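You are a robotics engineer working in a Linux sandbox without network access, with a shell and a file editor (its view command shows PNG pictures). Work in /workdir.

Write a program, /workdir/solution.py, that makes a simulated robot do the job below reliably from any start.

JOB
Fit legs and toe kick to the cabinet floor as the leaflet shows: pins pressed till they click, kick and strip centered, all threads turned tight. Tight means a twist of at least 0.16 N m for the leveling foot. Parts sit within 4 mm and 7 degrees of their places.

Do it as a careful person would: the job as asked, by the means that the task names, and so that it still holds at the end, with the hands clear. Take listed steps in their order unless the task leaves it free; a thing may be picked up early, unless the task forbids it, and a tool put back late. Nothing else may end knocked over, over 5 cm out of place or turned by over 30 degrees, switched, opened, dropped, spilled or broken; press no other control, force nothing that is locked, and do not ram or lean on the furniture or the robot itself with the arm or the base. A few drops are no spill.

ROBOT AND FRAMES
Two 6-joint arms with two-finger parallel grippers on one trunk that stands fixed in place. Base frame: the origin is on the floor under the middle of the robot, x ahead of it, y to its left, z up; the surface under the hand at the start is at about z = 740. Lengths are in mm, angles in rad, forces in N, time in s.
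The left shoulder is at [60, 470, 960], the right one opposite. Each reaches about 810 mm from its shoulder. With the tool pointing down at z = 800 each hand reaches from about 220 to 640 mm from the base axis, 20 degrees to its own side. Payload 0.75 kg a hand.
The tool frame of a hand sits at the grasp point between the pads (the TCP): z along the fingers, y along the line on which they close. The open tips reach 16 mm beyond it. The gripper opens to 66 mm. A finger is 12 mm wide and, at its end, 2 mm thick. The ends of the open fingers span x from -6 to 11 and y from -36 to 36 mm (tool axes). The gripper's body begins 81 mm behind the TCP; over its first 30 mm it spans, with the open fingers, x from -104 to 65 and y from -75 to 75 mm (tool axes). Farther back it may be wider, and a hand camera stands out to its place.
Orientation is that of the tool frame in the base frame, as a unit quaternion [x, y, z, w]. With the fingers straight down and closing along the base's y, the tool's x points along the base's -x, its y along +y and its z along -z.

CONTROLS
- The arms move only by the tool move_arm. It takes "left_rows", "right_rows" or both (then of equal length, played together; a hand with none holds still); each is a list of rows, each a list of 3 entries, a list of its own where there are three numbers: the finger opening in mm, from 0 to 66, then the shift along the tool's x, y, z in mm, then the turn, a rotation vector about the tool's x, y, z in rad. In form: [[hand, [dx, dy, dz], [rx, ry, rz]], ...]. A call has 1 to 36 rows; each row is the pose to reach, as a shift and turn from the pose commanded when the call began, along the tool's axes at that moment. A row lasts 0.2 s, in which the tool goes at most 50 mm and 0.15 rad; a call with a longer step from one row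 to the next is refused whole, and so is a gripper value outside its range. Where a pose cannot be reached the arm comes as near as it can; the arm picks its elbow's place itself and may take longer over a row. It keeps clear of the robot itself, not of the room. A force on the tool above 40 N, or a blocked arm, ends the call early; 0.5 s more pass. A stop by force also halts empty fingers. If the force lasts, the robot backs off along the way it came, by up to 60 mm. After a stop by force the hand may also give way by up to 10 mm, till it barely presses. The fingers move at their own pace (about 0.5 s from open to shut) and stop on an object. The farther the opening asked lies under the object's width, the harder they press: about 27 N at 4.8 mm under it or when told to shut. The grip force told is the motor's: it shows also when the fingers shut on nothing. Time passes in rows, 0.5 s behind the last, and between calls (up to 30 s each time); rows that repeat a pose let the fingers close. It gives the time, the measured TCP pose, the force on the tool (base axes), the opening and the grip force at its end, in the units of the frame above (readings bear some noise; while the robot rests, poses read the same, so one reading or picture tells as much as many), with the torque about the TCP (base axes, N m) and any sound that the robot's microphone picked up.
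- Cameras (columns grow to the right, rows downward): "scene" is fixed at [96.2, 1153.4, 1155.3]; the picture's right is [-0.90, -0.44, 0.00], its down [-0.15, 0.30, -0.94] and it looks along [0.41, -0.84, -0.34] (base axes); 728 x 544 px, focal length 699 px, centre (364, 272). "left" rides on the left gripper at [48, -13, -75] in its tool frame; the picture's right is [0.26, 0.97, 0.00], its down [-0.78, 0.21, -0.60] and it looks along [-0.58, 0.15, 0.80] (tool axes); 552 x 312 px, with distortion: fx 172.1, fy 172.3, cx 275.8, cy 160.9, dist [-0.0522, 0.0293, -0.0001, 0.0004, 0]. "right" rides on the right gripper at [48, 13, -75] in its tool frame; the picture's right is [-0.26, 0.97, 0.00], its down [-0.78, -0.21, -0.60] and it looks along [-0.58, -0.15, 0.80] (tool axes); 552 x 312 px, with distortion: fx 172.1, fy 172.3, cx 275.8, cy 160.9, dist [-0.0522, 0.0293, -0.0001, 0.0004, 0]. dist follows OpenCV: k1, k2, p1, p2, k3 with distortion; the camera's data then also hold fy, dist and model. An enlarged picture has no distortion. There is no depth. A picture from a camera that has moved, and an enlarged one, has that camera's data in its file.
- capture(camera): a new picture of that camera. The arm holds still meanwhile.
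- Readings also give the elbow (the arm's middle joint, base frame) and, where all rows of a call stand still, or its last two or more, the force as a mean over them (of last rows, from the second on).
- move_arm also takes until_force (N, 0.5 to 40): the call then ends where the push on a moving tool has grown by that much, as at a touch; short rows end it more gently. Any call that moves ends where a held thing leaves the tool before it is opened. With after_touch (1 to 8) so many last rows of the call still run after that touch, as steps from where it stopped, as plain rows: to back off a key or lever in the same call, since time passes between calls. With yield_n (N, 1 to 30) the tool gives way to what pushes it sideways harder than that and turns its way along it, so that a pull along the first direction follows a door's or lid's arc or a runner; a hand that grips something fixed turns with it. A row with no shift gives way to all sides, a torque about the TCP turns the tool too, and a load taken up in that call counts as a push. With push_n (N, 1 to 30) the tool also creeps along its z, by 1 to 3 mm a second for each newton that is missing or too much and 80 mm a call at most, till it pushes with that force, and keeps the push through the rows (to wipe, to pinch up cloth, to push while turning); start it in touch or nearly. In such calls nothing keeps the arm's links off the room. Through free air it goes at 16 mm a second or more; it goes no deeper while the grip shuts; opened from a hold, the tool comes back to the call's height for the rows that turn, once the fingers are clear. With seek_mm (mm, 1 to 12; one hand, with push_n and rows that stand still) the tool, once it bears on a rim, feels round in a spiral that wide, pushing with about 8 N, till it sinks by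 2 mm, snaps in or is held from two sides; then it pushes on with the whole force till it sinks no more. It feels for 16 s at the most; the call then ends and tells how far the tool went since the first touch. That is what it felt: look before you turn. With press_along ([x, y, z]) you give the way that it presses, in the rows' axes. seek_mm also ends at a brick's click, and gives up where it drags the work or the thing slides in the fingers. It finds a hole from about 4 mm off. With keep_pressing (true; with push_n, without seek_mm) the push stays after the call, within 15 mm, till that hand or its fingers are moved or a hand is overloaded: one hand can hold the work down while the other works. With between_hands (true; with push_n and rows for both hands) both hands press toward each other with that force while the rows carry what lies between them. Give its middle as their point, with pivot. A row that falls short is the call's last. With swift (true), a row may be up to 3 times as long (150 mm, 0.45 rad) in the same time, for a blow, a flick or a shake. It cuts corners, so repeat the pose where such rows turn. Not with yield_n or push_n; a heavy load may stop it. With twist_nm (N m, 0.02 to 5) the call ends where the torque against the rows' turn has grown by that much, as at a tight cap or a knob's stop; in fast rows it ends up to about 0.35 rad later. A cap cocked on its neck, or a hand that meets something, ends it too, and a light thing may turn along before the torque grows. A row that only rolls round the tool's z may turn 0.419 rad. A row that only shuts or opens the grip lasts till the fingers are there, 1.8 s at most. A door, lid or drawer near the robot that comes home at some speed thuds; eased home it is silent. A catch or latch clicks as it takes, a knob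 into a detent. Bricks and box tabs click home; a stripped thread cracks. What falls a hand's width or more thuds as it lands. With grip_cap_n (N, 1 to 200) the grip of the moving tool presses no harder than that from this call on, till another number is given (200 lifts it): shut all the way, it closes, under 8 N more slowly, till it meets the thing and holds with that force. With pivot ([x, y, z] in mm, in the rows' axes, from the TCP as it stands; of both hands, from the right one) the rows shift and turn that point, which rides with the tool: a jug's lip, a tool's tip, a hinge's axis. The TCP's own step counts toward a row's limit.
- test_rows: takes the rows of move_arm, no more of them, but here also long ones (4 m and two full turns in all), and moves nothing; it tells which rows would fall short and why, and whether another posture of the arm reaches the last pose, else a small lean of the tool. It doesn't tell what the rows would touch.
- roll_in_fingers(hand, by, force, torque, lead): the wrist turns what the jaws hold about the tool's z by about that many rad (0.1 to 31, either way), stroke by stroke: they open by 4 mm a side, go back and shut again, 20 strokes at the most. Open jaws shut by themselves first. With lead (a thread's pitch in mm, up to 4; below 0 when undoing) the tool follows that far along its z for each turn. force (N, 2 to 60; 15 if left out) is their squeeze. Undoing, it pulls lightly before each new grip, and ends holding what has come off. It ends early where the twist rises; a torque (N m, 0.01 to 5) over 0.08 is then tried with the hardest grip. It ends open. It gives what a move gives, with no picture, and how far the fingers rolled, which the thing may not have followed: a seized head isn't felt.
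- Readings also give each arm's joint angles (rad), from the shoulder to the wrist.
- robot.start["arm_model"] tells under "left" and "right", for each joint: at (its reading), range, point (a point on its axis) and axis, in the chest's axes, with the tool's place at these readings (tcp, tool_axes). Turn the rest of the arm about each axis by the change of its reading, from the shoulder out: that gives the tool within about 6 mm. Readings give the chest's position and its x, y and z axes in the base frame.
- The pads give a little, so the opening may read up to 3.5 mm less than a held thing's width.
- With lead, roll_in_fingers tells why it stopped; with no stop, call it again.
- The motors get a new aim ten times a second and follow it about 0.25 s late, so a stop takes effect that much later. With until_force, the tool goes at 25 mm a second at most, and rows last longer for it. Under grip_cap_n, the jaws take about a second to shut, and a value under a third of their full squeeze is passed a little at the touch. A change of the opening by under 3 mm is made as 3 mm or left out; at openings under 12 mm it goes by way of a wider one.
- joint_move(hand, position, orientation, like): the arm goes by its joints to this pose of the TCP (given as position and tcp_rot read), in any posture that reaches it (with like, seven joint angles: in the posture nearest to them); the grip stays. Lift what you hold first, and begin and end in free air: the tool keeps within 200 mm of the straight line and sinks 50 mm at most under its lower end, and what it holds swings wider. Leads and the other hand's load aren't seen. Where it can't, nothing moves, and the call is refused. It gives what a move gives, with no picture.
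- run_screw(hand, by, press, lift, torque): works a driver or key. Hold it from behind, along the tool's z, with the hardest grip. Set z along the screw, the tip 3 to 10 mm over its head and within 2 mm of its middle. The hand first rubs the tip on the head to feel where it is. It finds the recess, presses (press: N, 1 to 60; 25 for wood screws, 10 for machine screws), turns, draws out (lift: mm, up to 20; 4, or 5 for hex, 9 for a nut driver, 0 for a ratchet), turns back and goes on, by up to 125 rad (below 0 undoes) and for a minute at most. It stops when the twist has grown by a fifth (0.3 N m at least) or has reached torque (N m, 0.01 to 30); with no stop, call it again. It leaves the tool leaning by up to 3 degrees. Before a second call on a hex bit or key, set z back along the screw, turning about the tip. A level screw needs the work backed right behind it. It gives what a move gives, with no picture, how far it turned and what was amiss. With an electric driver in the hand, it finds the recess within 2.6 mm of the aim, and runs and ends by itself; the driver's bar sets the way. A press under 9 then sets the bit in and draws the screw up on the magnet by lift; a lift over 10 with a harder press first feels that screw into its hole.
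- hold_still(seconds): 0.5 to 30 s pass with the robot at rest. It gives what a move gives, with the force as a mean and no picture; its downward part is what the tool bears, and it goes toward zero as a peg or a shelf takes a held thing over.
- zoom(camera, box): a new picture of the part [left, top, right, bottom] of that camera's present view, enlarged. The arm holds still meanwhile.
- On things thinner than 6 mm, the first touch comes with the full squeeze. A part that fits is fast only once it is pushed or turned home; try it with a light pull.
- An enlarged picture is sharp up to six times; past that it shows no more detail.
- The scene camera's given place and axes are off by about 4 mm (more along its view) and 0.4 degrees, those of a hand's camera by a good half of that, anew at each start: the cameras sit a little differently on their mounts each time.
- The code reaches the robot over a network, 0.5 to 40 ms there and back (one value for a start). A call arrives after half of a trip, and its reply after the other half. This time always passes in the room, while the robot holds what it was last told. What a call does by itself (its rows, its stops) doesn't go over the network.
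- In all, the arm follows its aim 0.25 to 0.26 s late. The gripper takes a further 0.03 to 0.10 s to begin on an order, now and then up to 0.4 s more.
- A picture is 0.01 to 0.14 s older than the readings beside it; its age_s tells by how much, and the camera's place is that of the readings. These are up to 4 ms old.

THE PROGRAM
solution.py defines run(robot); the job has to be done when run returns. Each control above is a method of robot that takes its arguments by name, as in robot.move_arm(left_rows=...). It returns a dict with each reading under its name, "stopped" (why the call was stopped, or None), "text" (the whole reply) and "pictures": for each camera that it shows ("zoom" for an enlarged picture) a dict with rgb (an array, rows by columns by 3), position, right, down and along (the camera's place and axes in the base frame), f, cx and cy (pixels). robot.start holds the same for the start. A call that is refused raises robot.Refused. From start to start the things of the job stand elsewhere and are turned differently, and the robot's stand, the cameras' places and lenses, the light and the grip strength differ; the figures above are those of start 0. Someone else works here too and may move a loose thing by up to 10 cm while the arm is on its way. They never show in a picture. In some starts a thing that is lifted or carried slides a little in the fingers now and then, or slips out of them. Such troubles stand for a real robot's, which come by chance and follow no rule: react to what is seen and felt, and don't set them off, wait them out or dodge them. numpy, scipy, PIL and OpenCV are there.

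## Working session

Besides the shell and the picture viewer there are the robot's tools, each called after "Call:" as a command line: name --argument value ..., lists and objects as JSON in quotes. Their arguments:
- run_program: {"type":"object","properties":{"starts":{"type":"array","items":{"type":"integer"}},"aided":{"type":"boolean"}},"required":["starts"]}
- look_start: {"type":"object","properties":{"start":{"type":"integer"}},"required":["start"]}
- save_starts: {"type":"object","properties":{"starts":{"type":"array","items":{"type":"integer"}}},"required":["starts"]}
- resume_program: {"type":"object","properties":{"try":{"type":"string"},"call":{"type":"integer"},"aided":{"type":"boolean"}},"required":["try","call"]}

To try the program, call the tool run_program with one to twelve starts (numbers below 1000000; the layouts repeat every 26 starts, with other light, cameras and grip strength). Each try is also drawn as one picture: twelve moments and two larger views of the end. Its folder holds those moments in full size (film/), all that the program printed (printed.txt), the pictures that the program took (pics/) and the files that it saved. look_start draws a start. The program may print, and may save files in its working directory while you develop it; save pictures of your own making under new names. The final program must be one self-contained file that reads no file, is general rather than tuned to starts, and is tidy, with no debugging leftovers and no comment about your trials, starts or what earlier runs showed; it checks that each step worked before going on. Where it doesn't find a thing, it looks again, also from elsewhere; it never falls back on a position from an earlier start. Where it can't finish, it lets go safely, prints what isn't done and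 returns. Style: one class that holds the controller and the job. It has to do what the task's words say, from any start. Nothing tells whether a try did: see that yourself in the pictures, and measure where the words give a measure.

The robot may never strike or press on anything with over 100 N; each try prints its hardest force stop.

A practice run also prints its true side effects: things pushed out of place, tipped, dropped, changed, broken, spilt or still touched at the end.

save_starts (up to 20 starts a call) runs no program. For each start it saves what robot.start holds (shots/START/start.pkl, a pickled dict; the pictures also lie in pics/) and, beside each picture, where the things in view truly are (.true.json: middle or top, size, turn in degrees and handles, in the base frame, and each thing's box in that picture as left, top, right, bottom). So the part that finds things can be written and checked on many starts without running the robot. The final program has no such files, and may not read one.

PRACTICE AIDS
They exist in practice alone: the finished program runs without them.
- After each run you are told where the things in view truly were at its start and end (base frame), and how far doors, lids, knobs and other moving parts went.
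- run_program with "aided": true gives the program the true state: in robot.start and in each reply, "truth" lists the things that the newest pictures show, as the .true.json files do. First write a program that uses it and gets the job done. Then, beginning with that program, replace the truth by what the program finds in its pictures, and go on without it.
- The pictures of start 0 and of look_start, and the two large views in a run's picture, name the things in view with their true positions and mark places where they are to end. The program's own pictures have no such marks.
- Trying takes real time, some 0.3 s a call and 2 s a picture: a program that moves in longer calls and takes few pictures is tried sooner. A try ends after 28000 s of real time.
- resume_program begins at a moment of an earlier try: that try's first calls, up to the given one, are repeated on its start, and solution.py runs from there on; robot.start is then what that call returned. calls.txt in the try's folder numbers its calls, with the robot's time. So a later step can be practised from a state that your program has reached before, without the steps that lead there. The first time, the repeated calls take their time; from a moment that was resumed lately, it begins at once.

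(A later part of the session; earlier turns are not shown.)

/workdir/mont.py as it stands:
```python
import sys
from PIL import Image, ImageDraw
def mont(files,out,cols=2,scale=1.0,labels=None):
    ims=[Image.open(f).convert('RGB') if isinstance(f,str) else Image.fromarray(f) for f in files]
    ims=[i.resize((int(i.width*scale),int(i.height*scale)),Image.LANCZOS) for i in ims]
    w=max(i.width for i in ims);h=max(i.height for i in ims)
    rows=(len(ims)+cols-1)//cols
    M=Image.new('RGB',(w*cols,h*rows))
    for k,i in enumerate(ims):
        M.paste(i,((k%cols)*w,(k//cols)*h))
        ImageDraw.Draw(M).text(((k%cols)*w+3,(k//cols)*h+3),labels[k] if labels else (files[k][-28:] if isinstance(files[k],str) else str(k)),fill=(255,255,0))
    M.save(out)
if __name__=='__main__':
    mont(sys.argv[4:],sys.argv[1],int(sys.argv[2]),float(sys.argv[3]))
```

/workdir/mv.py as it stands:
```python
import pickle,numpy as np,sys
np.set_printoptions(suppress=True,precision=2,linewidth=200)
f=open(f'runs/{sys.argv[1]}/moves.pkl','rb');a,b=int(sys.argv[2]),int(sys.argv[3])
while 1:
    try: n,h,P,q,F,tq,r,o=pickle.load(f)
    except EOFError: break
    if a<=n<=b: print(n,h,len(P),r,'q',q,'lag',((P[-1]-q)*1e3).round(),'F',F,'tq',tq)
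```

```bash
cd /workdir; cat src/k_screw.py src/l_job.py src/h_plan.py src/e_grasp.py src/z_run.py
```

```text
    # ------------------------------------------------------------ screwing

    def stroke_for(self, foot):
        """The hand and the tool poses, in the foot's frame, of the best clockwise stroke around a foot."""
        best = -np.inf, None, None
        for hold in holds('foot'):
            lean = angle_between(hold.T[2, :3], -EZ)
            if lean < .65:
                tools = np.array([frame(R=turn(-EZ * a * DEG)) @ inv(hold.T) for a in range(0, 720, 10)])
                for hand in SIDE:
                    world = frame(foot.T[:3, 3]) @ tools
                    extra = self.hardness(hand, world, 25) - over(lean, 0, .5)
                    smooth = abs(np.diff(inverse(hand, world), axis=0)).max(1) < .5
                    runs = ''.join('x' if ok else ' ' for ok in (extra[1:] < 4) & (extra[:-1] < 4) & smooth)
                    run = max(runs.split() or [''], key=len)
                    worth = min(len(run), 16) - 8 * lean
                    if len(run) > 3 and worth > best[0]:
                        best = worth, hand, tools[runs.index(run):][:len(run) + 1]
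        if best[1] is None:
            raise Trouble('no hand can turn the foot')
        return best[1:]

    def twist(self, hand):
        """The torque with which the hand turns clockwise about the vertical."""
        axis = self.tool(hand)[:3, 2]
        return self.arms[hand].torque @ axis / axis[2]

    def wring(self, hand, centre):
        """Turn the gripped foot on by a few degrees at a time; tells whether it resists as a tight one does."""
        start, firm = frame(-centre) @ self.tool(hand), 0
        for degrees in (4, 10, 17, 25, 33):
            self.slide_to(hand, frame(centre, turn(-EZ * degrees * DEG)) @ start)
            twist = self.twist(hand)
            firm += twist > TIGHT
            if firm == 2 or twist > 1.6 * TIGHT:
                return True
        return False

    def tighten(self, foot, seat):
        """Screw a foot down stroke by stroke; the capped grip slips before the thread can suffer.

        Tells whether the foot was on its leg.
        """
        hand, stroke = self.stroke_for(foot)
        arm, stroke = self.arms[hand], stroke @ frame(5 * EZ)
        self.park(OTHER[hand])
        turns, tight = 0., False
        while not tight:
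            if turns > 6:
                raise Trouble('a foot did not get tight')
            afresh = not (turns and arm.synced)
            if afresh:
                arm.opening = 60.
                self.hover(hand, moved(frame(foot.T[:3, 3]) @ stroke[0], EZ * 35))
                found = self.sight(hand, foot, foot.T)
                if not credible('foot', found):
                    return False
            centre = np.r_[found.T[:2, 3], foot.T[2, 3] - 1]
            poses = frame(centre) @ stroke
            if afresh:
                self.settle(hand, poses[0])
            elif not self.trace(hand, poses[::-1], 3.3, swift=True):
                raise Trouble('the %s hand met something' % hand)
            self.set_fingers(hand, 0, grip_cap_n=CLUTCH)
            if not 41 < arm.width < 49:
                raise Trouble('the fingers missed the foot')
            for part in np.array_split(np.arange(1, len(poses)), np.ceil((len(poses) - 1) / 14)):
                whole = self.trace(hand, poses[part[0] - 1:part[-1] + 1], 3., swift=True, twist_nm=TIGHT)
                turns += len(part) / 36
                foot.T[2, 3] = max(foot.T[2, 3] - .85 * THREAD_PITCH * len(part) / 36, seat[2, 3])
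                if not whole or self.twist(hand) > .6 * TIGHT:
                    tight = self.wring(hand, centre)
                if tight or not whole:
                    break
            self.set_fingers(hand, 58)
            if tight or not arm.synced:
                self.rise(hand, 40)
        return True

    # ------------------------------------------------------------ the job

    def bring(self, kind, place, rise):
        """Get a part of a kind into a hand with a hold that suits a place in the panel's frame; returns that hand."""
        choice = [self.busy] if self.busy else [t for t in self.things if t.kind == kind and not t.fitted]
        if not choice or not any(thing is choice[0] for thing in self.things):
            self.busy = self.busy or Record(kind=kind, T=self.panel.T, fitted=False)
            choice = [self.busy]
            self.rediscover(self.busy, middle_of(self.busy))
        for _ in range(8):
            goals = twins(kind, self.panel.T @ place)
            moves = [self.plan(thing, goals, rise, False) for thing in choice]
            if min(move.cost if move else np.inf for move in moves) > (11 if kind == 'pin' else 3):
                moves = [self.plan(thing, goals, rise) for thing in choice]
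            if not any(moves):
                raise Trouble('no hand can bring a %s to its place' % kind)
            move = min(filter(None, moves), key=lambda move: move.cost)
            self.busy, choice = move.thing, [move.thing]
            if not self.pick(move):
                continue
            if move.last:
                self.arms[move.hand].held.T = self.arms[move.hand].held.T @ inv(goals[move.way]) @ goals[0]
                return move.hand
            self.put_down(move.hand, move.goal)
        raise Trouble('the %s could not be taken' % kind)

    def stage_strip(self):
        """Lay the strip ready on the panel if the fitted kick would keep the hand from taking it."""
        self.busy = None
        goals = twins('strip', self.panel.T @ FITS['strip'].seats[0] @ hooked('strip', 1, 1, FITS['strip'].entry))
        for strip in [thing for thing in self.things if thing.kind == 'strip']:
            things = self.things
            self.things = [thing for thing in things if thing.kind != 'kick'] + [
                Record(kind='kick', T=self.panel.T @ FITS['kick'].seats[0] @ frame(R=turn(-EX * a))) for a in (0, .11)]
            move = self.plan(strip, goals, 35, False)
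            self.things = things
            staging = self.plan(strip, twins('strip', self.panel.T @ LANES['strip']), 130, False)
            if staging and (move is None or move.cost > staging.cost + 4):
                self.put_down(self.bring('strip', LANES['strip'], 130), self.panel.T @ LANES['strip'])
        self.busy = None

    def insert(self, kind, slot):
        """Put a part of a kind into its place; returns its seat as measured."""
        way, place = FITS[kind], FITS[kind].seats[slot]
        base = self.fitted.get((way.base, slot), self.panel)
        if kind == 'strip':
            place = inv(self.panel.T) @ self.fitted['kick', 0].T @ inv(FITS['kick'].seats[0]) @ place
            place[0, 3] = 0
        if kind in BARS:
            hand = self.bring(kind, place @ hooked(kind, 1, 1, way.entry), 35)
            seat = self.hook(hand, base, place, way)
        else:
            hand = self.bring(kind, place, way.entry + 30)
            self.busy.clicks = self.clicks
            seat = self.enter(hand, base, place, way)
            level = THREAD_TRAVEL * (kind == 'foot')
            if self.sink(hand, seat, level, way.force) > (7.5 if kind == 'pin' else 4.5):
                raise Trouble('the %s did not go down' % kind)
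        self.release(hand, 14 if kind == 'foot' else 10)
        self.busy.T = self.panel.T @ place @ frame(EZ * THREAD_TRAVEL * (kind == 'foot'))
        if kind in ('socket', 'leg', 'clip'):
            self.confirm(hand, self.busy, seat)
        return seat

    def finish(self, kind, seat):
        """Click, tighten or centre the part that was just put in; tells whether it was there."""
        if kind == 'pin':
            return self.clicks > self.busy.clicks or self.press(self.busy, seat)
        if kind == 'foot':
            return self.tighten(self.busy, seat)
        return kind not in BARS or self.centre(self.busy)

    def complete(self, kind, slot):
        """Fit one part, starting over where something goes wrong."""
        self.busy, seat, last = None, None, Trouble('a %s does not stay in its place' % kind)
        for _ in range(7):
            try:
                if kind == 'kick' and not (self.busy and self.busy.kind == kind):
                    self.stage_strip()
                if seat is None:
                    seat = self.insert(kind, slot)
                if self.finish(kind, seat):
                    self.fitted[kind, slot], self.busy.fitted = self.busy, True
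                    if kind not in BARS:
                        self.busy.T = self.panel.T @ FITS[kind].seats[slot]
                    return
                seat = None
            except self.mishaps as trouble:
                last = trouble
                self.recover()
        raise last

    def recover(self):
        """Get both hands empty and into free air."""
        for hand, arm in self.arms.items():
            held = arm.held
            if held and arm.width < 3:
                arm.held = None
                held.thing.T = self.tool(hand) @ held.T
                self.things = [thing for thing in self.things if thing is not held.thing]
            elif not held and arm.opening == 0 and arm.width > 3:
                self.set_fingers(hand, arm.width + 12)
            if self.clearance(apply(self.tool(hand), self.bulk(hand))) < 12:
                self.rise(hand, 40, .3)
            if arm.held:
                rest = self.rests(held.thing, None)[0] if held.thing.kind in BARS else [held.source]
                self.put_down(hand, min(rest, key=lambda T: norm(gap(T, self.carried(hand))[3:])))

    def work(self):
        """Do the leaflet's steps in their order."""
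        steps = [(kind, slot) for kind, way in FITS.items() for slot in range(len(way.seats))]
        try:
            try:
                self.survey()
            except self.mishaps:
                self.recover()
                self.survey()
            while steps:
                self.complete(*steps[0])
                steps.pop(0)
        except self.mishaps as trouble:
            print('Stopped because %s. Not done: %s.' % (trouble, ', '.join('%s %d' % (k, n + 1) for k, n in steps)))
        for hand in SIDE:
            try:
                self.park(hand)
            except self.mishaps as trouble:
                print('The %s hand stays where it is: %s.' % (hand, trouble))

    # ------------------------------------------------------------ planning

    def hardness(self, hand, tools, rise=45.):
        """The strain of the arm at tool poses; infinite where it can't get there from rise above."""
        high, offset = tools.copy(), self.arms[hand].error[:6]
        high[..., 2, 3] += rise
        able = tools[..., 2, 2] < -.45
        for T in (high, tools):
            true = inverse(hand, T)
            q = true - offset
            able &= ((q > LOWEST_JOINTS + .02) & (q < HIGHEST_JOINTS - .02)).all(-1) & (true[..., 2] > LOWEST_JOINTS[2])
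        return np.where(able, strain(q, tools), np.inf)

    def crowding(self, tool, opening, skip):
        """The price of little room for the hand at a pose."""
        points = apply(tool, hand_points(2 * int(opening / 2)))
        near = np.linalg.norm(points - apply(tool, FINGER_TIP), axis=1) < opening / 2 + 25
        tips, body = self.clearance(points[near], skip), self.clearance(points[~near], skip)
        return over(5, tips, 4) + over(12, body, 4) if tips > 0 and body > 3 else np.inf

    def rests(self, thing, goal):
        """Poses, grouped by looks, in which a part can be set down at free places."""
        kind, s = thing.kind, SHAPES[thing.kind]
        if kind in BARS:
            return [twins(kind, self.panel.T @ LANES[kind])]
        spots = np.array([[x, y, TABLE] for x in range(275, 640, 25) for y in range(-300, 630, 25)], float)
        edge = distance(SHAPES['panel'], apply(inv(self.panel.T), spots + 9 * EZ) * [1, 1, 0] - 9 * EZ)
        local = abs(apply(inv(self.panel.T), spots)[:, :2])
        inside = (local < SHAPES['panel'].high[:2] - s.radius).all(1)
        spots[inside, 2] = PANEL_TOP
        room = np.min([distance(SHAPES[t.kind], apply(inv(t.T), spots + EZ * z)) for t in self.things
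                       if t is not thing and t is not self.panel for z in (3, 14)], 0)
        room = np.where(inside, room, np.minimum(room, edge + 10))
        need = norm((s.high - s.low)[:2]) / 2 + 26
        spots, room = spots[room > need], np.minimum(room[room > need], need + 40)
        reach = [np.linalg.norm(spots - shoulder(hand), axis=1) for hand in SIDE]
        chosen = []
        for far, count in ((np.maximum(*reach), 8), (np.linalg.norm(spots - middle_of(thing), axis=1) / 2, 4),
                           (np.linalg.norm(spots - goal[:3, 3], axis=1) / 2, 4)):
            chosen += list(np.argsort(far - room)[:count])
        down = DOWNS[kind][0]
        folds = (FOLDS.get(kind, 1) or 24) if down[2] < 0 else 1
        return [[resting(kind, down, spot, 2 * PI * (k / 24 + n / folds), spot[2]) for n in range(folds)]
                for spot in spots[np.unique(chosen)] for k in range(24 // folds)]

    def plan(self, thing, goals, rise, relay=True):
        """The first carry on the easiest way of a part to one of the goals, or None.

        Where one carry can't do it, the part is set down on the way and taken anew, maybe by the other hand.
        """
        kind = thing.kind
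        sources = [(T, lean * DEG, twist * DEG) for T in twins(kind, thing.T)
                   for lean in LEANS.get(kind, [0]) for twist in TWISTS.get(kind, [0])]
        places = [[T for T, _, _ in sources], goals] + (self.rests(thing, goals[0]) if relay else [])
        poses, first = np.concatenate(places), np.cumsum([0] + [len(place) for place in places])
        choices = [(hand, hold) for hand in SIDE for hold in holds(kind)]
        backs = np.array([inv(hold.T) for hold in holds(kind)])
        tools = poses[:, None] @ backs
        level = (kind in BARS) | (abs(tools[..., 2, 1]) < .2)
        tools[:first[1]] = np.array([swung(kind, *source) for source in sources]) @ backs
        cost = np.full((len(poses), 2, len(backs)), np.inf)
        p, h = np.nonzero(level & (tools[..., 2, 2] < -.45))
        for k, hand in enumerate(SIDE):
            cost[p, k, h] = self.hardness(hand, tools[p, h], np.where(p < first[1], 40, rise))
        cost = cost.reshape(len(poses), -1)
        cost[:first[1]] += [[over(abs(lean), 0, .12) + over(abs(twist), 0, .2) + bool(lean or twist)] for _, lean, twist in sources]
        cost[first[1]:first[2]] = 1.5 * cost[first[1]:first[2]] + [hold.price for _, hold in choices]
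        cost[first[2]:] += [hold.price == SPARE for _, hold in choices]

        def opening(p, n, hold):
            misfit = abs(np.array(sources[p][1:])).sum() if n == 0 and kind != 'strip' else 0
            return min(66., hold.width + (8 if n == 1 else 14) + 28 * misfit)

        least, checked = np.minimum.reduceat(cost, first[:-1]), set()
        while True:
            total, stops = cheapest_stops(least, 3.)
            stances = [(first[n] + cost[first[n]:first[n + 1], h].argmin(), n, h) for n, h in stops]
            if checked.issuperset(stances):
                break
            for p, n, h in set(stances) - checked:
                tool, room = tools[p, h % len(backs)], opening(p, n, choices[h][1])
                fouls = n == 0 and play(kind, inv(tool) @ poses[p], room) < 0
                cost[p, h] += np.inf if fouls else self.crowding(tool, room, [thing])
                least[n, h] = cost[first[n]:first[n + 1], h].min()
            checked.update(stances)
        if not stances:
            return None
        (p, _, h), (end, _, _) = stances[:2]
        hand, hold = choices[h]
        return Record(cost=total, thing=thing, hand=hand, hold=hold, source=poses[p], opening=opening(p, 0, hold),
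                      stance=inv(poses[p]) @ tools[p, h % len(backs)], goal=poses[end], way=end - first[1],
                      last=len(stances) == 2)

    def easiest(self, tools, opening, skip=()):
        """The hand and the pose, out of some tool poses, that are the easiest."""
        best = np.inf, None, None
        for hand in SIDE:
            cost = self.hardness(hand, np.array(tools))
            for k in np.argsort(cost):
                if cost[k] < best[0]:
                    best = min(best, (cost[k] + self.crowding(tools[k], opening, skip), hand, tools[k]), key=lambda b: b[0])
        if best[1] is None:
            raise Trouble('no hand reaches the place')
        return best[1:]

# ---------------------------------------------------------------- ways to hold a part

# Point on the part, line along which the fingers close, width there, where that point lies on the pads (x, z),
# and the price of fitting the part with that pinch. Spare pinches only serve to fetch a part from an awkward place.
SPARE = np.inf
PINCHES = {
    'socket': [((0, 0, 15), axis, 36.9, (PAD_X, 8), 0) for axis in (EX, EY)],
    'pin': [((0, 0, 7), EY, 16., (PAD_X, 12), 0), ((0, 0, 0), EZ, 28.3, (PAD_X, 12), SPARE)],
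    'leg': [((0, 0, 72), EY, 28., (PAD_X, 2), 0)],
    'clip': [((0, 0, 14), EX, 37., (PAD_X, 7), 0), ((0, 33, 19), EX, 28., (PAD_X, 4), SPARE),
             *(((x, 30.1, 19.5), EY, 31.4, (PAD_X, 12), SPARE) for x in (-4.5, 4.5))],
    'foot': [((0, 0, 20), EY, 46., (0, 7), 0)],
    'kick': [((x, 0, 63), EY, 12., (PAD_X, 3), abs(x) / 30) for x in (0, 20, -20, 40, -40)],
    'strip': [((x, 0, 9), EY, 19.2, (PAD_X, 11), abs(x) / 30) for x in (0, 30, -30, 60, -60)],
}
# Fingers need not close square on a part, which then swings into line: the leans and twists that serve, in degrees.
LEANS = {'kick': range(-24, 25, 2), 'strip': range(-24, 25, 2), 'socket': range(-18, 19, 6), 'clip': range(-18, 19, 6),
         'leg': range(-12, 13, 6)}
TWISTS = dict.fromkeys(('socket', 'pin', 'leg', 'clip'), range(-24, 25, 8))
# A bar is hooked in: it leans about its outer lower edge, comes down beside its place and is pushed over.
BARS = {'kick': Record(edge=np.array([0, 6., 0]), lean=15 * DEG, aside=-3.5),
        'strip': Record(edge=np.array([0, 6.5, 0]), lean=13 * DEG, aside=4.)}


@lru_cache(None)
def holds(kind):
    """All ways to hold a part: its pose in the tool frame and the width between the pads."""
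    found = []
    for point, axis, width, (x, z), price in PINCHES[kind]:
        for y in (axis, -axis):
            for angle in np.arange(-180, 180, 30 if axis[2] else 5) * DEG:
                way = turn(y * angle) @ (EX if axis[2] else -EZ)
                T = inv(frame(point, np.transpose([np.cross(y, way), y, way])) @ frame([-x, 0, -z]))
                if play(kind, T, width + 4) > .2 and (price < SPARE or play(kind, T, width + 14) > 2):
                    found.append(Record(T=T, width=width, point=point, pinch=apply(T, point), price=price))
    return found


def play(kind, T, opening):
    """The room between the open hand and a part that lies at T in the tool frame."""
    return distance(SHAPES[kind], apply(inv(T), hand_points(2 * int(opening / 2)))).min()


def twins(kind, T):
    """The poses that look the same as T."""
    count = FOLDS.get(kind, 1) or 24
    return [T @ frame(R=turn(EZ * 2 * PI * k / count)) for k in range(count)]


def swung(kind, T, lean, twist):
    """For each hold, the pose into which a part at T swings as fingers that lean and are twisted close on it."""
    points = apply(T, [hold.point for hold in holds(kind)])
    axes = np.array([hold.T[1, :3] for hold in holds(kind)]) @ T[:3, :3].T
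    lift = np.array([EZ * (hold.width / 2 + 4) * abs(np.sin(lean)) for hold in holds(kind)])
    R = turn(EZ * twist) @ Rotation.from_rotvec(unit(np.cross(EZ, axes)) * lean).as_matrix()
    poses = np.tile(T, (len(R), 1, 1))
    poses[:, :3, :3], poses[:, :3, 3] = R @ T[:3, :3], points + lift + np.einsum('hij,hj->hi', R, T[:3, 3] - points)
    return poses


def hooked(kind, lean, aside, height):
    """The pose of a bar on its way in, in the frame of its seat; lean and aside are shares of the full ones."""
    bar = BARS[kind]
    return frame(bar.edge + [0, aside * bar.aside, height], turn(-EX * lean * bar.lean)) @ frame(-bar.edge)


def over(value, limit, scale):
    return (np.maximum(value - limit, 0) / scale) ** 2


def strain(q, T):
    """How awkward postures are: a leaning tool, a stretched elbow, a straight or far turned wrist."""
    q = np.moveaxis(q, -1, 0)
    return (over(np.arccos(np.clip(-T[..., 2, 2], -1, 1)), 0, .5) + over(.85, q[2], .18) + over(.6, q[4], .25)
            + over(abs(q[3]), 1.2, .6) + over(abs(q[5]), 1.6, .9) + over(q[4], 1.85, .2))


def cheapest_stops(cost, extra):
    """The cheapest way from the first row's place to the second's, by way of up to two of the other rows.

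    cost tells how hard each hold (column) is at each place, extra is the price of a further carry.
    Returns the total and the (place, hold) pairs at which the part is taken and set down.
    """
    holding, trail, best = cost[0], [[(0, h)] for h in range(cost.shape[1])], (np.inf, [])
    for carries in range(3 if len(cost) > 2 else 1):
        if carries:
            lying = holding + cost[2:]
            again = lying.min(1)[:, None] + cost[2:] + extra
            came = lying.argmin(1)
            trail = [trail[came[r]] + [(r + 2, came[r]), (r + 2, h)] for h, r in enumerate(again.argmin(0))]
            holding = again.min(0)
        total = holding + cost[1]
        if total.min() < best[0]:
            best = total.min(), trail[total.argmin()] + [(1, total.argmin())]
        if best[0] < (carries + 1) * extra:
            break
    return best


def run(robot):
    CabinetBase(robot).work()
```

```bash
cd /workdir; cat src/g_look.py; cat dbg.py explib.py
```

```text
    # ------------------------------------------------------------ looking

    def snap(self, hand, box):
        """An enlarged picture of a part of the hand camera's view."""
        arm = self.arms[hand]
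        view = make_view(self.robot.zoom(camera=hand, box=[float(b) for b in box])['pictures']['zoom'])
        arm.read = view.given @ inv(arm.given_mount)
        arm.q = inverse(hand, arm.read)
        view.hand, view.q, view.width = hand, arm.q, int(round(arm.width))
        self.locate(view)
        return view

    def locate(self, view):
        """Give a view its camera pose, as far as the arm's errors are known by now."""
        view.tool = self.pose_at(view.hand, view.q)
        view.T = view.tool @ self.arms[view.hand].mount
        view.screens = [(fingers(view.width, 1.5), view.tool)]
        view.white = self.arms[view.hand].white

    def look(self, hand, points, margin=10.):
        """A picture enlarged around world points, with a margin in mm."""
        return self.snap(hand, box_around(self.arms[hand].lens, self.tool(hand) @ self.arms[hand].mount, points, margin))

    def look_across(self, points, margin=10.):
        """A picture of the fixed camera, enlarged around world points."""
        box = box_around(self.scene, self.scene.T, points, margin)
        view = make_view(self.robot.zoom(camera='scene', box=box)['pictures']['zoom'])
        view.T = self.scene.T @ inv(self.scene.given) @ view.given
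        view.screens = [(part, self.tool(hand)) for hand, arm in self.arms.items() for part in (fingers(int(arm.width), 1.5), BODY)]
        return view

    def align_scene(self):
        """Correct the fixed camera's pose by where it sees the panel."""
        view = self.look_across(apply(self.panel.T, part_points('panel')), 25)
        others = screens_of(t for t in self.things if t is not self.panel)
        shifts = square(24, 24, 3) @ view.T[:3, :3].T
        start = best_votes('panel', [self.panel.T], [view], shifts, 3, others)[0][1]
        found = fit(SHAPES['panel'], self.panel.T, spread(10, .6), [view], others, 6, start)
        if found.score > .35:
            self.scene.T = self.panel.T @ inv(found.T) @ self.scene.T

    def viewpoint(self, hand, aim, reach, R):
        """The tool pose with axes R from which aim shows just above the finger tips, reach away."""
        sight = R @ unit([-.2, .08 * SIDE[hand], 1])
        return frame(aim - sight * reach - R @ self.arms[hand].mount[:3, 3], R)

    def overlook(self, hand, aim, reach=330., yaw=0., tilt=0., roll=0.):
        """Go to look down on a point, leaning more where the arm is short, and take a wide picture."""
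        away = np.asarray(aim) - shoulder(hand)
        outward = np.cross(unit(away * [1, 1, 0]), EZ)
        for lean in np.array([0, 8, 16, 24, 32, 40, -10, -20]) * DEG:
            goal = self.viewpoint(hand, aim, reach, turn(outward * lean) @ pointing(yaw, tilt, roll))
            if self.joints_for(hand, goal) is not None and self.clearance(apply(goal, self.bulk(hand))) > 25:
                self.travel(hand, goal)
                size = self.arms[hand].lens.size
                return self.snap(hand, size[[0, 1, 0, 1]] * [.24, 0, .76, .52])
        return None

    # ------------------------------------------------------------ calibration

    def measure_fingers(self, hand):
        """Fix the camera's place on the hand by where it sees the finger tips."""
        arm = self.arms[hand]
        view = self.look(hand, apply(self.tool(hand), [[0, -36, 8], [0, 36, 8]]), 14)
        view.T, view.screens = arm.given_mount, []
        model, prior = finger_tips(arm.width), spread(2.5, .2, lever=FINGER_TIP)
        tips = max((fit(model, frame(), prior, [view], blur=9, start=frame([x, y, 0]))
                    for x in (-2.5, 0, 2.5) for y in (-2.5, 0, 2.5)), key=lambda found: found.score)
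        if tips.score > .6:
            arm.mount = arm.finger_mount = moved(arm.given_mount, FINGER_TIP - apply(tips.T, FINGER_TIP))
        return tips.score > .6

    def panel_guesses(self, view):
        """Poses of the panel that would explain a blue label in the view."""
        r, g, b = np.moveaxis(smoothed(view) + 1, 2, 0)
        blue = cv2.morphologyEx(((b > 1.15 * r) & (b > .95 * g)).astype(np.uint8), cv2.MORPH_CLOSE, np.ones((3, 3)))
        for contour in cv2.findContours(blue, cv2.RETR_EXTERNAL, cv2.CHAIN_APPROX_NONE)[0]:
            middle, size, angle = cv2.minAreaRect(on_plane(view, contour[:, 0], PANEL_TOP)[:, :2].astype(np.float32))
            if 95 < max(size) < 175 and 10 < min(size) < 34:
                for half in (0, PI):
                    R = turn(EZ * (angle * DEG + half + (size[0] < size[1]) * PI / 2))
                    yield frame([*middle, PANEL_TOP], R) @ frame([0, -62, 0])

    def sight_panel(self, view):
        """Find the panel in a view however wrong the arm reads, and learn the arm's errors from it."""
        panel, loose = SHAPES['panel'], spread(40, 8)
        best = fit(panel, self.panel.T, loose, [view], blur=12) if self.panel else Record(score=0)
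        for guess in self.panel_guesses(view):
            for tilt in np.array([(0, 0), (4, 0), (-4, 0), (0, 4), (0, -4), (5, 5), (-5, 5), (5, -5), (-5, -5)]) * DEG:
                if best.score < .62:
                    start = nudged(guess @ frame([0, 62, 0]), np.r_[0, 0, 0, tilt, 0]) @ frame([0, -62, 0])
                    best = max(best, fit(panel, start, loose, [view], blur=14), key=lambda found: found.score)
        if best.score < .55 or best.seen < 120:
            return False
        if self.panel is None:
            self.panel = Record(kind='panel', T=upright(best.T, PANEL_TOP), fitted=True)
            self.things.append(self.panel)
        noise = best.cov + spread(.5, .07, lever=view.T[:3, 3] - best.T[:3, 3])
        self.sightings.append((view.hand, view.q, inv(view.T) @ best.T, np.linalg.cholesky(np.linalg.inv(noise)).T))
        self.solve_errors()
        return True

    def solve_errors(self):
        """The joint errors, camera turns and panel pose that best explain all sightings of the panel."""
        scale = np.r_[np.r_[2, 2, 2, 4, 4, 4, np.full(6, .5), np.full(6, .25), np.full(3, .25)] * DEG, .15, .15, .3]
        tips, panel = frame(FINGER_TIP), self.panel.T

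        def unpack(x):
            for arm, part in zip(self.arms.values(), x[3:].reshape(2, -1) * scale):
                arm.error = part[:18]
                arm.mount = tips @ frame(part[21:], turn(part[18:21])) @ inv(tips) @ arm.finger_mount
            self.panel.T = nudged(panel, np.r_[x[:2], 0, 0, 0, x[2] * DEG])

        def misfit(x):
            unpack(x)
            return np.concatenate([x[3:]] + [
                weight @ gap(self.pose_at(hand, q) @ self.arms[hand].mount @ seen, self.panel.T)
                for hand, q, seen, weight in self.sightings])

        unpack(least_squares(misfit, np.zeros(3 + 2 * len(scale)), loss='soft_l1', f_scale=2., max_nfev=15).x)

    def calibrate(self, hand):
        """Look at the panel from several postures; returns the views."""
        side, views, good = SIDE[hand], [], 0
        for aim in ((430, 130), (380, 60), (380, 220), (480, 130), (330, 130), (430, -40), (430, 320)):
            if self.panel is None:
                views.append(self.overlook(hand, [*aim, TABLE], 350, -.6 * side))
                if views[-1] and not self.sight_panel(views[-1]):
                    self.sight_panel(self.snap(hand, [0, 0, *self.arms[hand].lens.size]))
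        if self.panel is None:
            raise Trouble('the panel was not found')
        for yaw, tilt, roll, reach in ((-50, 0, 0, 330), (5, 10, -22, 300), (-110, 18, 12, 300), (-165, -10, 20, 300),
                                       (-70, -15, 0, 300), (-30, 25, 15, 320), (-90, 5, -15, 330), (-10, 0, 0, 330)):
            if good < 5:
                aim = self.panel.T[:3, 3] + [15, 20 * side, 0]
                views.append(self.overlook(hand, aim, reach, yaw * DEG * side, tilt * DEG, roll * DEG * side))
                good += bool(views[-1]) and self.sight_panel(views[-1])
        if good < 3:
            raise Trouble('the %s hand could not be calibrated' % hand)
        return [view for view in views if view]

    def sweep(self, hand, spots):
        views = [self.overlook(hand, [*spot, TABLE]) for spot in spots]
        return [view for view in views if view]

    def survey(self):
        """Calibrate both arms, take pictures of the whole table and find the things on it."""
        views = []
        self.things = [thing for thing in self.things if thing.kind in ('platform', 'panel')]
        self.park('right')
        for hand, spots in SWEEPS.items():
            for yaw, y in ((0, 420), (-1, 300), (-.5, 150)):
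                self.overlook(hand, [400, y * SIDE[hand], TABLE], yaw=yaw * SIDE[hand])
                if self.measure_fingers(hand):
                    break
            self.set_fingers(hand, 0)
            own = self.calibrate(hand) + self.sweep(hand, spots)
            self.park(hand)
            self.arms[hand].white = table_colour(own, self.panel.T)
            views += own
        for view in views:
            self.locate(view)
        for kind in ('kick', 'strip', 'block'):
            bar = find_bar(kind, views, screens_of(self.things), TABLE + 6 * (kind == 'kick'))
            if bar.score > .45:
                self.things.append(bar)
                if kind == 'kick':
                    self.things.append(Record(kind='stand', T=moved(bar.T, -6 * EZ), fitted=False))
                    self.things.append(find_leaflet(views, bar.T[:3, 3], screens_of(self.things)))
        for kind in ('pin', 'socket', 'foot', 'clip', 'leg'):
            self.things += find_parts(kind, views, self.things, LOOKS[kind][0])
        self.align_scene()

    def rediscover(self, thing, place):
        """Look for a part that is not where it was: around a place at first, then all over the table."""
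        self.things = [other for other in self.things if other is not thing]
        kind, near = thing.kind, 'left' if place[1] > 0 else 'right'
        ghosts = [a for a in self.vacant if a.kind == kind and sum(norm(middle_of(a) - middle_of(b)) < 15 for b in self.vacant) > 1]
        views, best = [], Record(score=0.)
        rounds = [(near, place[:2] + np.array([(55, 0), (-55, 0)])),
                  (near, place[:2] + np.array([(130, 90), (130, -90), (-110, 90), (-110, -90)])),
                  *((hand, [*SWEEPS[hand], (430, 130), (310, 130)]) for hand in sorted(SIDE, key=near.__ne__))]
        for (hand, spots), enough in zip(rounds, (.55, .5, .5, .42)):
            self.park(OTHER[hand])
            self.arms[hand].opening = 0.
            views += self.sweep(hand, spots)
            if kind in BARS:
                found = (find_bar(kind, views, screens_of(self.things), level) for level in (TABLE, TABLE + 6, PANEL_TOP))
            else:
                found = (part for downs, panel in ((None, None), (DOWNS[kind], None), (DOWNS[kind], self.panel))
                         for part in find_parts(kind, views, self.things + ghosts, 1, downs, panel))
            for part in found:
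                best = max(best, part, key=lambda part: part.score)
                if best.score > .6:
                    break
            if best.score > enough:
                thing.T = best.T
                self.things.append(thing)
                return
        raise Trouble('a %s was not found' % kind)

    def follow_panel(self, hand):
        """Find the panel again, and move the parts that are fitted to it along."""
        arm, shape = self.arms[hand], SHAPES['panel']
        for aside, yaw in ((0, -50), (90, 0), (-90, -90)):
            view = self.overlook(hand, self.panel.T[:3, 3] + aside * EY, 350, yaw * DEG * SIDE[hand])
            if view is None:
                continue
            if arm.held:
                view.screens.append((SHAPES[arm.held.thing.kind], self.carried(hand)))
            poses = [self.panel.T @ frame(R=turn(EZ * a * DEG)) for a in range(-24, 25, 3)]
            fits = []
            for T in [self.panel.T, *(T for _, T in best_votes('panel', poses, [view], square(110, 110, 5), 5)[:3])]:
                parts = [(s, T @ inv(self.panel.T) @ P) for s, P in screens_of(self.fitted.values())]
                fits.append(fit(shape, T, slide(8, 3), [view], parts, 8))
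            found = max(fits, key=lambda found: found.score * min(found.seen, 150))
            if found.score > .5 and found.seen > 80:
                change = upright(found.T, PANEL_TOP) @ inv(self.panel.T)
                for thing in (self.panel, *self.fitted.values()):
                    thing.T = change @ thing.T
                return
        raise Trouble('the panel was not found again')


import sys, pickle, time, os, traceback, glob
np.set_printoptions(suppress=True,precision=1,linewidth=220)
_t0=time.time();_log=open('log.txt','a');_n=[0]
def log(*a):
    print(f'[{time.time()-_t0:4.0f} #{_n[0]}]',*[round(x,2) if isinstance(x,float) else x for x in a],file=_log,flush=True)
def slim(v): return dict(rgb=np.clip(v.raw,0,255).astype(np.uint8),f=v.f,cx=v.centre[0]+.5,cy=v.centre[1]+.5,T=v.T,tool=v.tool,hand=v.hand,q=v.q,width=v.width)
_mv=make_view
def make_view(p):
    v=_mv(p);v.raw=p['rgb'];v.n=_n[0];return v
class Count:
    def __init__(s,r): s._r=r
    def __getattr__(s,k):
        a=getattr(s._r,k)
        if k in('start','Refused'): return a
        def f(**kw):
            _n[0]+=1;r=a(**kw)
            if k not in('zoom','capture'):
                t=r['text'];extra=[l for l in t.split('\n') if not l.startswith(('left_','right_','chest','clock','left joints','right joints','stops so far'))]
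                if extra: log('TEXT',k,' | '.join(extra)[:400])
                print(_n[0],k,{a:b for a,b in kw.items() if 'rows' not in a},r.get('clock'),r['stopped'],' | '.join(extra)[:700],file=open('replies.txt','a'))
            return r
        return f
def g6(A,B): return gap(A,B)*[1,1,1,57.3,57.3,57.3]
def save(j,name):
    pickle.dump(({k:v for k,v in vars(j).items() if k not in('robot','mishaps') and not callable(v)},_n[0]),open(f'{name}.state','wb'));log('STATE',name)
def restore(robot,f):
    d,n=pickle.load(open('/workdir/runs/'+f+'.state','rb'));j=CabinetBase.__new__(CabinetBase);vars(j).update(d);j.robot=Count(robot);_n[0]=n;j.mishaps=(Trouble,ValueError,robot.Refused)
    if not hasattr(j,'clicks'):
        j.clicks=0;j.fitted={(t.kind,t.slot):t for t in j.things if hasattr(t,'slot')}
        for (k,s),t in j.fitted.items(): t.T=j.panel.T@FITS[k].seats[s]
        for a in j.arms.values():
            a.synced=True
            if a.held: a.held.score=0;a.held.hold.pinch=apply(a.held.hold.T,a.held.hold.point)
    if not hasattr(j,'vacant'): j.vacant=[]
    c=j.clicks;j.note(robot.start);j.clicks=c
    if not hasattr(j,'scene'): j.scene=lens_of(pickle.load(open('/workdir/shots/'+f.split('start')[1].split('/')[0]+'/start.pkl','rb'))['pictures']['scene'])
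    return j
def overlay(view,items,name,screens=()):
    im=(255*(np.clip(view.rgb,0,255)/255)**.6).astype(np.uint8);im=cv2.resize(im,None,fx=1.5,fy=1.5,interpolation=cv2.INTER_CUBIC)
    for s,T,col in items:
        P=visible_edges(view,s,T,screens)[0]
        for (u,v) in (project(view,P)[0]+.5)*1.5-.5: cv2.circle(im,(int(u*16),int(v*16)),12,col,-1,cv2.LINE_AA,4)
    os.makedirs('ov',exist_ok=True);cv2.imwrite(f'ov/{view.n:04d}_{name}.jpg',im[...,::-1])
_fit=fit;SHOW=[False]
def fit(s,T0,prior,views,screens=(),blur=4.,start=None):
    r=_fit(s,T0,prior,views,screens,blur,start)
    if SHOW[0] and len(views)==1 and hasattr(views[0],'n') and sys._getframe(1).f_code.co_name not in('agree','find_near','<genexpr>','sight_panel') and sys._getframe(2).f_code.co_name!='<genexpr>':
        if SHOW[0]>1: pickle.dump((_n[0],[k for k in SHAPES if SHAPES[k] is s],T0,prior,dict(rgb=views[0].raw,f=views[0].f,cx=views[0].centre[0]+.5,cy=views[0].centre[1]+.5),views[0].T,views[0].screens,screens,blur,r.T),open('fits.pkl','ab'))
        k=[k for k in SHAPES if SHAPES[k] is s];k=k[0] if k else 'x'
        overlay(views[0],[(s,T0,(255,0,0)),(s,r.T,(0,255,0))],k,screens);log('  fit',k,float(r.score),int(r.seen),g6(r.T,T0),'sd',np.round(np.sqrt(np.diag(r.cov))*[1,1,1,57.3,57.3,57.3]*10).astype(int))
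    return r
def traced(name,show=lambda a,r:r):
    f=getattr(CabinetBase,name)
    def g(self,*a,**k):
        r=f(self,*a,**k);log(name,*show(self,a,r));return r
    setattr(CabinetBase,name,g)
traced('settle',lambda j,a,r:(r,'trim',(j.arms[a[0]].trim*1e3).round()))
traced('rediscover',lambda j,a,r:(a[0].kind,middle_of(a[0])))
_send=CabinetBase.send
def _s(self,hand,poses,**o):
    r=_send(self,hand,poses,**o);a=self.arms[hand]
    pickle.dump((_n[0],hand,[inverse(hand,p) for p in poses],a.q,a.force,a.torque,r,bool(o)),open('moves.pkl','ab'));return r
CabinetBase.send=_s

def logged(name,pre=None,post=None):
    f=getattr(CabinetBase,name)
    def g(self,*a,**k):
        if pre: pre(self,*a)
        try: r=f(self,*a,**k)
        except Exception as e:
            if not hasattr(e,'told'): e.told=1;log('TROUBLE',repr(e),' < '.join(f'{x.name}:{x.lineno}' for x in traceback.extract_tb(e.__traceback__)[::-1] if x.name!='g'))
            raise
        if post: post(self,r,*a)
        return r
    setattr(CabinetBase,name,g)
def _tilt(T): return int(round(np.degrees(angle_between(T[:3,2],-EZ))))
logged('pick',lambda j,m:log('PICK',m.thing.kind,middle_of(m.thing).round(),m.hand,'cost',float(m.cost),'last',m.last,'tilt',_tilt(m.source@m.stance),_tilt(m.goal@inv(m.hold.T)),'swing',(rotvec(m.stance@m.hold.T)/DEG).round(),'w',m.hold.width,'to',m.goal[:3,3].round()))
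logged('peck',None,lambda j,r,h,seat,entry,nose,aside:log('  peck',r,aside[:2],apply(inv(seat)@j.carried(h),nose)-nose-entry*EZ))
logged('sink',None,lambda j,r,h,seat,level,f:log('  sink',level,float(r),g6(j.carried(h),seat),j.arms[h].force))
logged('trace',None,lambda j,r,h,P,*a:log('  trace',len(P),g6(j.tool(h),P[-1]),'twist',float(j.arms[h].torque@j.tool(h)[:3,2]),'F',j.arms[h].force))
logged('sight_bar',None,lambda j,r,b:log('BAR',r,g6(inv(j.panel.T)@b.T,FITS[b.kind].seats[0])))
logged('shift',None,lambda j,r,h,seat,l:log('  shift',g6(inv(seat)@j.carried(h),frame(EZ*l))))
logged('stroke_for',None,lambda j,r,*a:log('stroke',r[0],len(r[1]),_tilt(r[1][0])))
logged('follow_panel',lambda j,h:log('follow_panel',j.panel.T[:3,3]),lambda j,r,h:log('  ->',j.panel.T[:3,3],heading(j.panel.T)/DEG))
logged('recover',lambda j:log('RECOVER',[(h,a.width,bool(a.held)) for h,a in j.arms.items()]))
def _sv(j,r):
    import resource
    log('THINGS',' '.join('%s:%.2f'%(t.kind,t.score) for t in j.things if hasattr(t,'score')),'MB',resource.getrusage(resource.RUSAGE_SELF).ru_maxrss//1024);save(j,'survey');SHOW[0]=1
logged('survey',None,_sv)
logged('complete',lambda j,k,s:log('STEP',k,s),lambda j,r,k,s:(log('DONE',k,s,'clock',j.arms['left'].reply['clock']),save(j,k+str(s))))
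for _k in('insert','press','tighten','centre','park'): logged(_k)
def rest_of(j,skip=()):
    try:
        for kind,way in FITS.items():
            for slot in range(len(way.seats)):
                if (kind,slot) not in j.fitted and (kind,slot) not in skip and kind not in skip: j.complete(kind,slot)
    except j.mishaps as e: print('Stopped',e)
    for h in SIDE: j.park(h)
_tw=CabinetBase.twist
def _t(j,h):
    r=_tw(j,h)
    if sys._getframe(1).f_code.co_name=='wring': log('  wring',float(r),j.arms[h].width,j.arms[h].reply[h+'_grasp_force'])
    return r
CabinetBase.twist=_t
def fresh(robot,run='032'):
    for f in glob.glob('/workdir/shots/*/start.pkl'):
        s=pickle.load(open(f,'rb'))
        if norm(np.array(s['left_position'])-robot.start['left_position'])<.5 and norm(np.array(s['right_position'])-robot.start['right_position'])<.5:
            n=f.split('/')[-2];break
    j=restore(robot,'%s_start%s/survey'%(run,n));_n[0]=0;SHOW[0]=1
    for a in j.arms.values(): a.synced=False;a.command=a.read;a.trim*=0;a.opening=66.
    return j
def shot(j,name,cam='scene'):
    cv2.imwrite(name+'.png',np.asarray(j.robot.capture(camera=cam)['pictures'][cam]['rgb'],np.uint8)[...,::-1])
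```

```bash
cd /workdir; cat t12.py; python3 t12.py 030 032 2>&1 | tail -30; grep -h "left the tool" runs/0*/replies.txt | cut -c1-420 | head -12; grep -l "left the tool" runs/0*/replies.txt
```

```text
import re,glob,sys,numpy as np
tot={}
for run in sys.argv[1:]:
  for d in sorted(glob.glob('runs/%s_start*'%run)):
    kind=None;k=0
    for l in open(d+'/log.txt'):
        m=re.search(r'PICK (\w+)',l)
        if m: kind=m.group(1);k=0;pk=l.split('tilt')[1].split('to')[0];continue
        if re.search('peck|sink|RECOVER|trace',l): kind=None
        m=re.search(r'#(\d+)\]   fit (\w+) (\S+) (\d+) \[(.*?)\] sd',l)
        if m and m.group(2)==kind:
            k+=1;v=np.array(m.group(5).split(),float);sc=float(m.group(3))
            if k==2: tot[kind]=tot.get(kind,0)+1
            if k>=2 and int(m.group(4))>15 and (sc<.5 or np.linalg.norm(v[:3])>4.5 or np.linalg.norm(v[3:])>4): print(d[5:],m.group(1),kind,'k',k,sc,v,pk)
print(tot)
030_start10 370 pin k 2 0.05 [ 0.6 -0.2  0.9  0.   0.  -0.1]  50 40 lean 0 
030_start10 487 leg k 2 0.45 [-1.4  1.1 -0.8 -0.6 -1.2  0.5]  25 25 lean 0 
030_start3 170 socket k 4 0.18 [-0.1  0.1 -0.1 -0.  -0.   0. ]  0 0 lean 0 
030_start3 353 leg k 2 0.83 [-5.6  0.2 -0.1  0.1 -0.7  0.2]  30 30 lean 0 
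032_start0 130 socket k 2 0.44 [-0.3 -0.6 -1.3 -0.6  1.3 -1. ]  5 5 swing [0. 0. 0.] w 36.9 
032_start0 134 socket k 3 0.45 [-0.2 -0.2 -0.   0.2 -0.  -0.4]  5 5 swing [0. 0. 0.] w 36.9 
032_start0 397 leg k 2 0.43 [-0.7 -1.9  0.4  1.2  0.7 -0.8]  25 25 swing [ 0.  0. -0.] w 28.0 
032_start0 435 leg k 2 0.38 [-4.9 -0.4  3.9  0.1 -3.3 -0.6]  30 30 swing [ 0. -0.  0.] w 28.0 
032_start0 450 leg k 2 0.38 [-1.9 -1.5  3.3  1.1 -0.3 -0.9]  35 35 swing [ 0.  0. -0.] w 28.0 
032_start0 545 foot k 4 0.41 [-0.3  0.8  1.9  0.1  0.2 -0. ]  15 15 swing [ 0.  0. -0.] w 46.0 
032_start1 117 socket k 4 0.22 [-0.1 -0.   0.1 -0.  -0.   0. ]  10 10 swing [0. 0. 0.] w 36.9 
032_start1 547 clip k 2 0.91 [ 0.9  0.7  0.5 -3.8 -0.4 -3.4]  12 10 swing [-0. -6. -8.] w 37.0 
032_start10 497 clip k 3 0.86 [ 0.8  0.   0.6  0.   4.6 -0.2]  10 10 swing [ 0. -0.  0.] w 37.0 
032_start2 150 socket k 2 0.37 [ 1.2  0.4 -1.7 -0.1  1.3 -0.6]  0 0 swing [0. 0. 0.] w 36.9 
032_start3 185 socket k 4 0.18 [-0.1  0.   0.   0.  -0.  -0. ]  0 0 swing [0. 0. 0.] w 36.9 
032_start3 484 clip k 2 0.81 [-1.4 -0.9  1.3  5.1  0.2  2.2]  16 15 swing [-0.  6.  0.] w 37.0 
032_start5 169 socket k 3 0.66 [-0.   0.1  6.7 -0.5 -2.5 -0. ]  5 5 swing [-0. -0.  0.] w 36.9 
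032_start5 478 clip k 2 0.41 [ 0.7 -0.   2.4  0.1  0.5  0.3]  35 35 swing [0. 0. 0.] w 28.0 
{'socket': 77, 'pin': 107, 'leg': 75, 'clip': 23, 'foot': 32, 'strip': 7, 'kick': 10}
98 move_arm {} 153.0 stopped in row 5 (left hand): the held thing left the tool; the commanded pose is now the measured one stopped in row 5 (left hand): the held thing left the tool; the commanded pose is now the measured one
352 move_arm {'swift': True} 458.9 stopped in row 7 (left hand): the held thing left the tool; the commanded pose is now the measured one stopped in row 7 (left hand): the held thing left the tool; the commanded pose is now the measured one
602 move_arm {'swift': True} 912.5 stopped in row 4 (left hand): the held thing left the tool; the commanded pose is now the measured one stopped in row 4 (left hand): the held thing left the tool; the commanded pose is now the measured one
815 move_arm {} 1245.6 stopped in row 6 (left hand): the held thing left the tool; the commanded pose is now the measured one stopped in row 6 (left hand): the held thing left the tool; the commanded pose is now the measured one
773 move_arm {} 1181.4 stopped in row 7 (left hand): the held thing left the tool; the commanded pose is now the measured one heard: thud | stopped in row 7 (left hand): the held thing left the tool; the commanded pose is now the measured one
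26 move_arm {} 34.8 stopped in row 5 (left hand): the held thing left the tool; the commanded pose is now the measured one stopped in row 5 (left hand): the held thing left the tool; the commanded pose is now the measured one
runs/027_start10/replies.txt
runs/028_start0/replies.txt
runs/030_start0/replies.txt
runs/032_start5/replies.txt
runs/032_start6/replies.txt
runs/033_start5/replies.txt
```

```bash
cd /workdir; cut -c1-200 runs/033_start5/log.txt | head -40; cat exp.py | head -40; ls runs/033_start5 runs/033_start5/film | head -40
```

```text
[   1 #0] PICK strip [552.  74. 748.] left cost 3.48 last True tilt 11 10 swing [-4. -0. -0.] w 19.2 to [323.  98. 758.]
[  27 #6]   fit strip 0.81 190 [ 1.   0.6 -1.4 -0.3 -0.1 -0.3] sd [ 2 37  8  4  6  1]
[  40 #9] settle [-0.7 -0.2  0.2] trim [-1. -1.  7.  1. -7.  1.]
[  50 #12]   fit strip 0.96 59 [ 0.   0.1 -0.8 -0.   1.4 -0. ] sd [20  5 16  8 17  5]
[  50 #12] HELD strip 0 18.3 33.2 [-56.4   0.4  21.3]
[  63 #14]   fit strip 0.92 59 [ 0.  -0.   0.  -0.1  0.4 -0.1] sd [20  5 16  8 16  5]
[  86 #20] PICK strip [323.  98. 766.] left cost 0.13 last True tilt 0 0 swing [0. 0. 0.] w 19.2 to [348.  97. 758.]
[  92 #23]   fit strip 0.9 106 [-0.4 -0.6  0.5 -0.2 -0.  -0.6] sd [ 3 37 13  5  7  1]
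[  95 #24] settle [ 0.1  0.1 -0.5] trim [-0. -2.  5. -2. -6. -3.]
[ 106 #26] TEXT move_arm stopped in row 5 (left hand): the held thing left the tool; the commanded pose is now the measured one
[ 106 #26] TROUBLE RuntimeError('the left hand cannot rise') rise:1487 < pick:1548
[ 106 #26] RECOVER [('left', 0.0, True), ('right', 65.9, False)]
[ 118 #29] PICK kick [639. 110. 786.] left cost 8.57 last True tilt 31 30 swing [-10.  -0.  -0.] w 12.0 to [401.  96. 758.]
[ 131 #32]   fit kick 0.91 157 [-1.8 -0.1 -1.4 -0.1 -0.   0.2] sd [10 50 12  6  7  1]
[ 134 #33] settle [0.4 0.1 1.8] trim [ -1.   7. -15.  -4.   8.   4.]
[ 145 #36]   fit kick 0.91 71 [ 1.3  0.2 -0.1 -0.2  1.   0. ] sd [28  2 16  2 16  4]
[ 145 #36] HELD kick 0 11.5 32.9 [73.7  0.3 40.3]
[ 155 #38]   fit kick 0.97 71 [-0.8  0.4  0.2 -0.3 -0.5 -0. ] sd [27  2 16  2 16  4]
[ 192 #44] PICK kick [399.  96. 798.] left cost 0.0 last True tilt 0 0 swing [0. 0. 0.] w 12.0 to [426.  95. 758.]
[ 213 #48]   fit kick 0.77 211 [-0.1 -2.4  0.6  0.4  0.1 -0.5] sd [ 2 35 13  5  2  1]
[ 217 #49] settle [-1.3  0.3 -1.4] trim [-1.  2. -0. -1.  2.  2.]
[ 229 #52]   fit kick 0.93 59 [ 0.3 -0.1 -0.6  0.2  0.3 -0.1] sd [26  3 13  3 15  4]
[ 229 #52] HELD kick 1 11.5 33.2 [3.3 0.1 3.8]
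[ 235 #54]   fit kick 0.93 59 [-0.2  0.  -0.1 -0.  -0.1 -0. ] sd [26  3 13  3 15  4]
[ 265 #60] PICK kick [426.  96. 798.] left cost 0.0 last True tilt 0 0 swing [0. 0. 0.] w 12.0 to [401.  96. 758.]
[ 274 #63]   fit kick 0.74 160 [-0.   0.3  0.1  0.  -0.1 -0.2] sd [ 2 35 13  6  2  1]
[ 277 #64] settle [ 0.1 -0.3  0.5] trim [-1.  5. -8.  2.  5.  2.]
[ 287 #67]   fit kick 0.93 59 [ 0.4  0.5 -0.8 -0.3  0.3 -0.1] sd [26  3 13  3 15  4]
[ 287 #67] HELD kick 2 11.5 32.3 [2.7 0.2 1.7]
[ 293 #69]   fit kick 0.93 59 [-0.4 -0.2 -0.3  0.1 -0.3  0.1] sd [26  3 13  3 15  4]
def run(robot):
    j=fresh(robot)
    for kind in ('strip','kick'):
        t=[t for t in j.things if t.kind==kind][0];j.busy=t;lane=LANES[kind] if kind=='kick' else frame([0,-70,0])
        for c in range(3):
            try:
                place=lane@frame([0,25*(c%2),0])
                h=j.bring(kind,place,130);a=j.arms[h]
                T=j.tool(h);log('HELD',kind,c,a.width,a.reply[h+'_grasp_force'],apply(a.held.T,a.held.hold.point))
                j.travel(h,j.panel.T@place@frame([0,0,130])@inv(a.held.T));j.sight_held(h)
                j.put_down(h,j.panel.T@place);print(kind,c,'ok',end='; ')
            except j.mishaps as e:
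                h=[h for h in SIDE if j.arms[h].held]
                print(kind,c,e,[(j.carried(k)[:3,3]-j.arms[k].held.source[:3,3]).round() for k in h],end='; ');j.recover();j.park('left');shot(j,'drop_'+kind);break
    j.park('left');j.park('right')
runs/033_start5:
calls.txt
drop_strip.png
film
film.png
log.txt
moves.pkl
ov
pics
printed.txt
replies.txt
solution.py

runs/033_start5/film:
00_0s.png
01_15s.png
02_21s.png
03_33s.png
04_39s.png
05_44s.png
06_58s.png
07_65s.png
08_77s.png
09_88s.png
10_93s.png
11_99s.png
```

```bash
cd /workdir; python3 mont.py /tmp/m.png 2 0.9 runs/033_start5/film/03_33s.png runs/033_start5/drop_strip.png; python3 mv.py 033_start5 22 28 | cut -c1-220; sed -n 1,400p runs/033_start5/calls.txt | sed -n 24,28p | cut -c1-400
```

```text
22 left 3 True q [ 0.97  0.57  1.59  0.01  0.97 -0.65] lag [ 2. -6.  0.  2. -3.  1.] F [-0.4 -0.8  2.3] tq [ 0.15  0.05 -0.03]
24 left 4 True q [ 0.97  0.64  1.6   0.01  0.89 -0.66] lag [  1.  -8.   6.  -5. -11.  -6.] F [ 0.5 -0.6  3.4] tq [0.15 0.12 0.06]
25 left 1 True q [ 0.97  0.64  1.61  0.01  0.89 -0.66] lag [ 1. -8.  3. -5. -6. -6.] F [0.06 0.23 5.45] tq [0.05 0.14 0.09]
26 left 5 False q [ 0.97  0.58  1.6   0.01  0.96 -0.65] lag [ -2. -34. -12.   2.  -2.  -6.] F [-2.9  4.4  0.1] tq [-0.13 -0.02  0.  ]
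28 left 15 True q [-0.2  -0.34  2.08  0.01  1.4  -0.22] lag [ -2. -20.   3.   0.  -4.   4.] F [6.3 0.9 1.2] tq [ 0.09 -0.17 -0.02]
24 31.8 s move_arm
25 32.7 s move_arm
26 34.8 s move_arm
27 35.5 s joint_move
28 39.0 s move_arm
```

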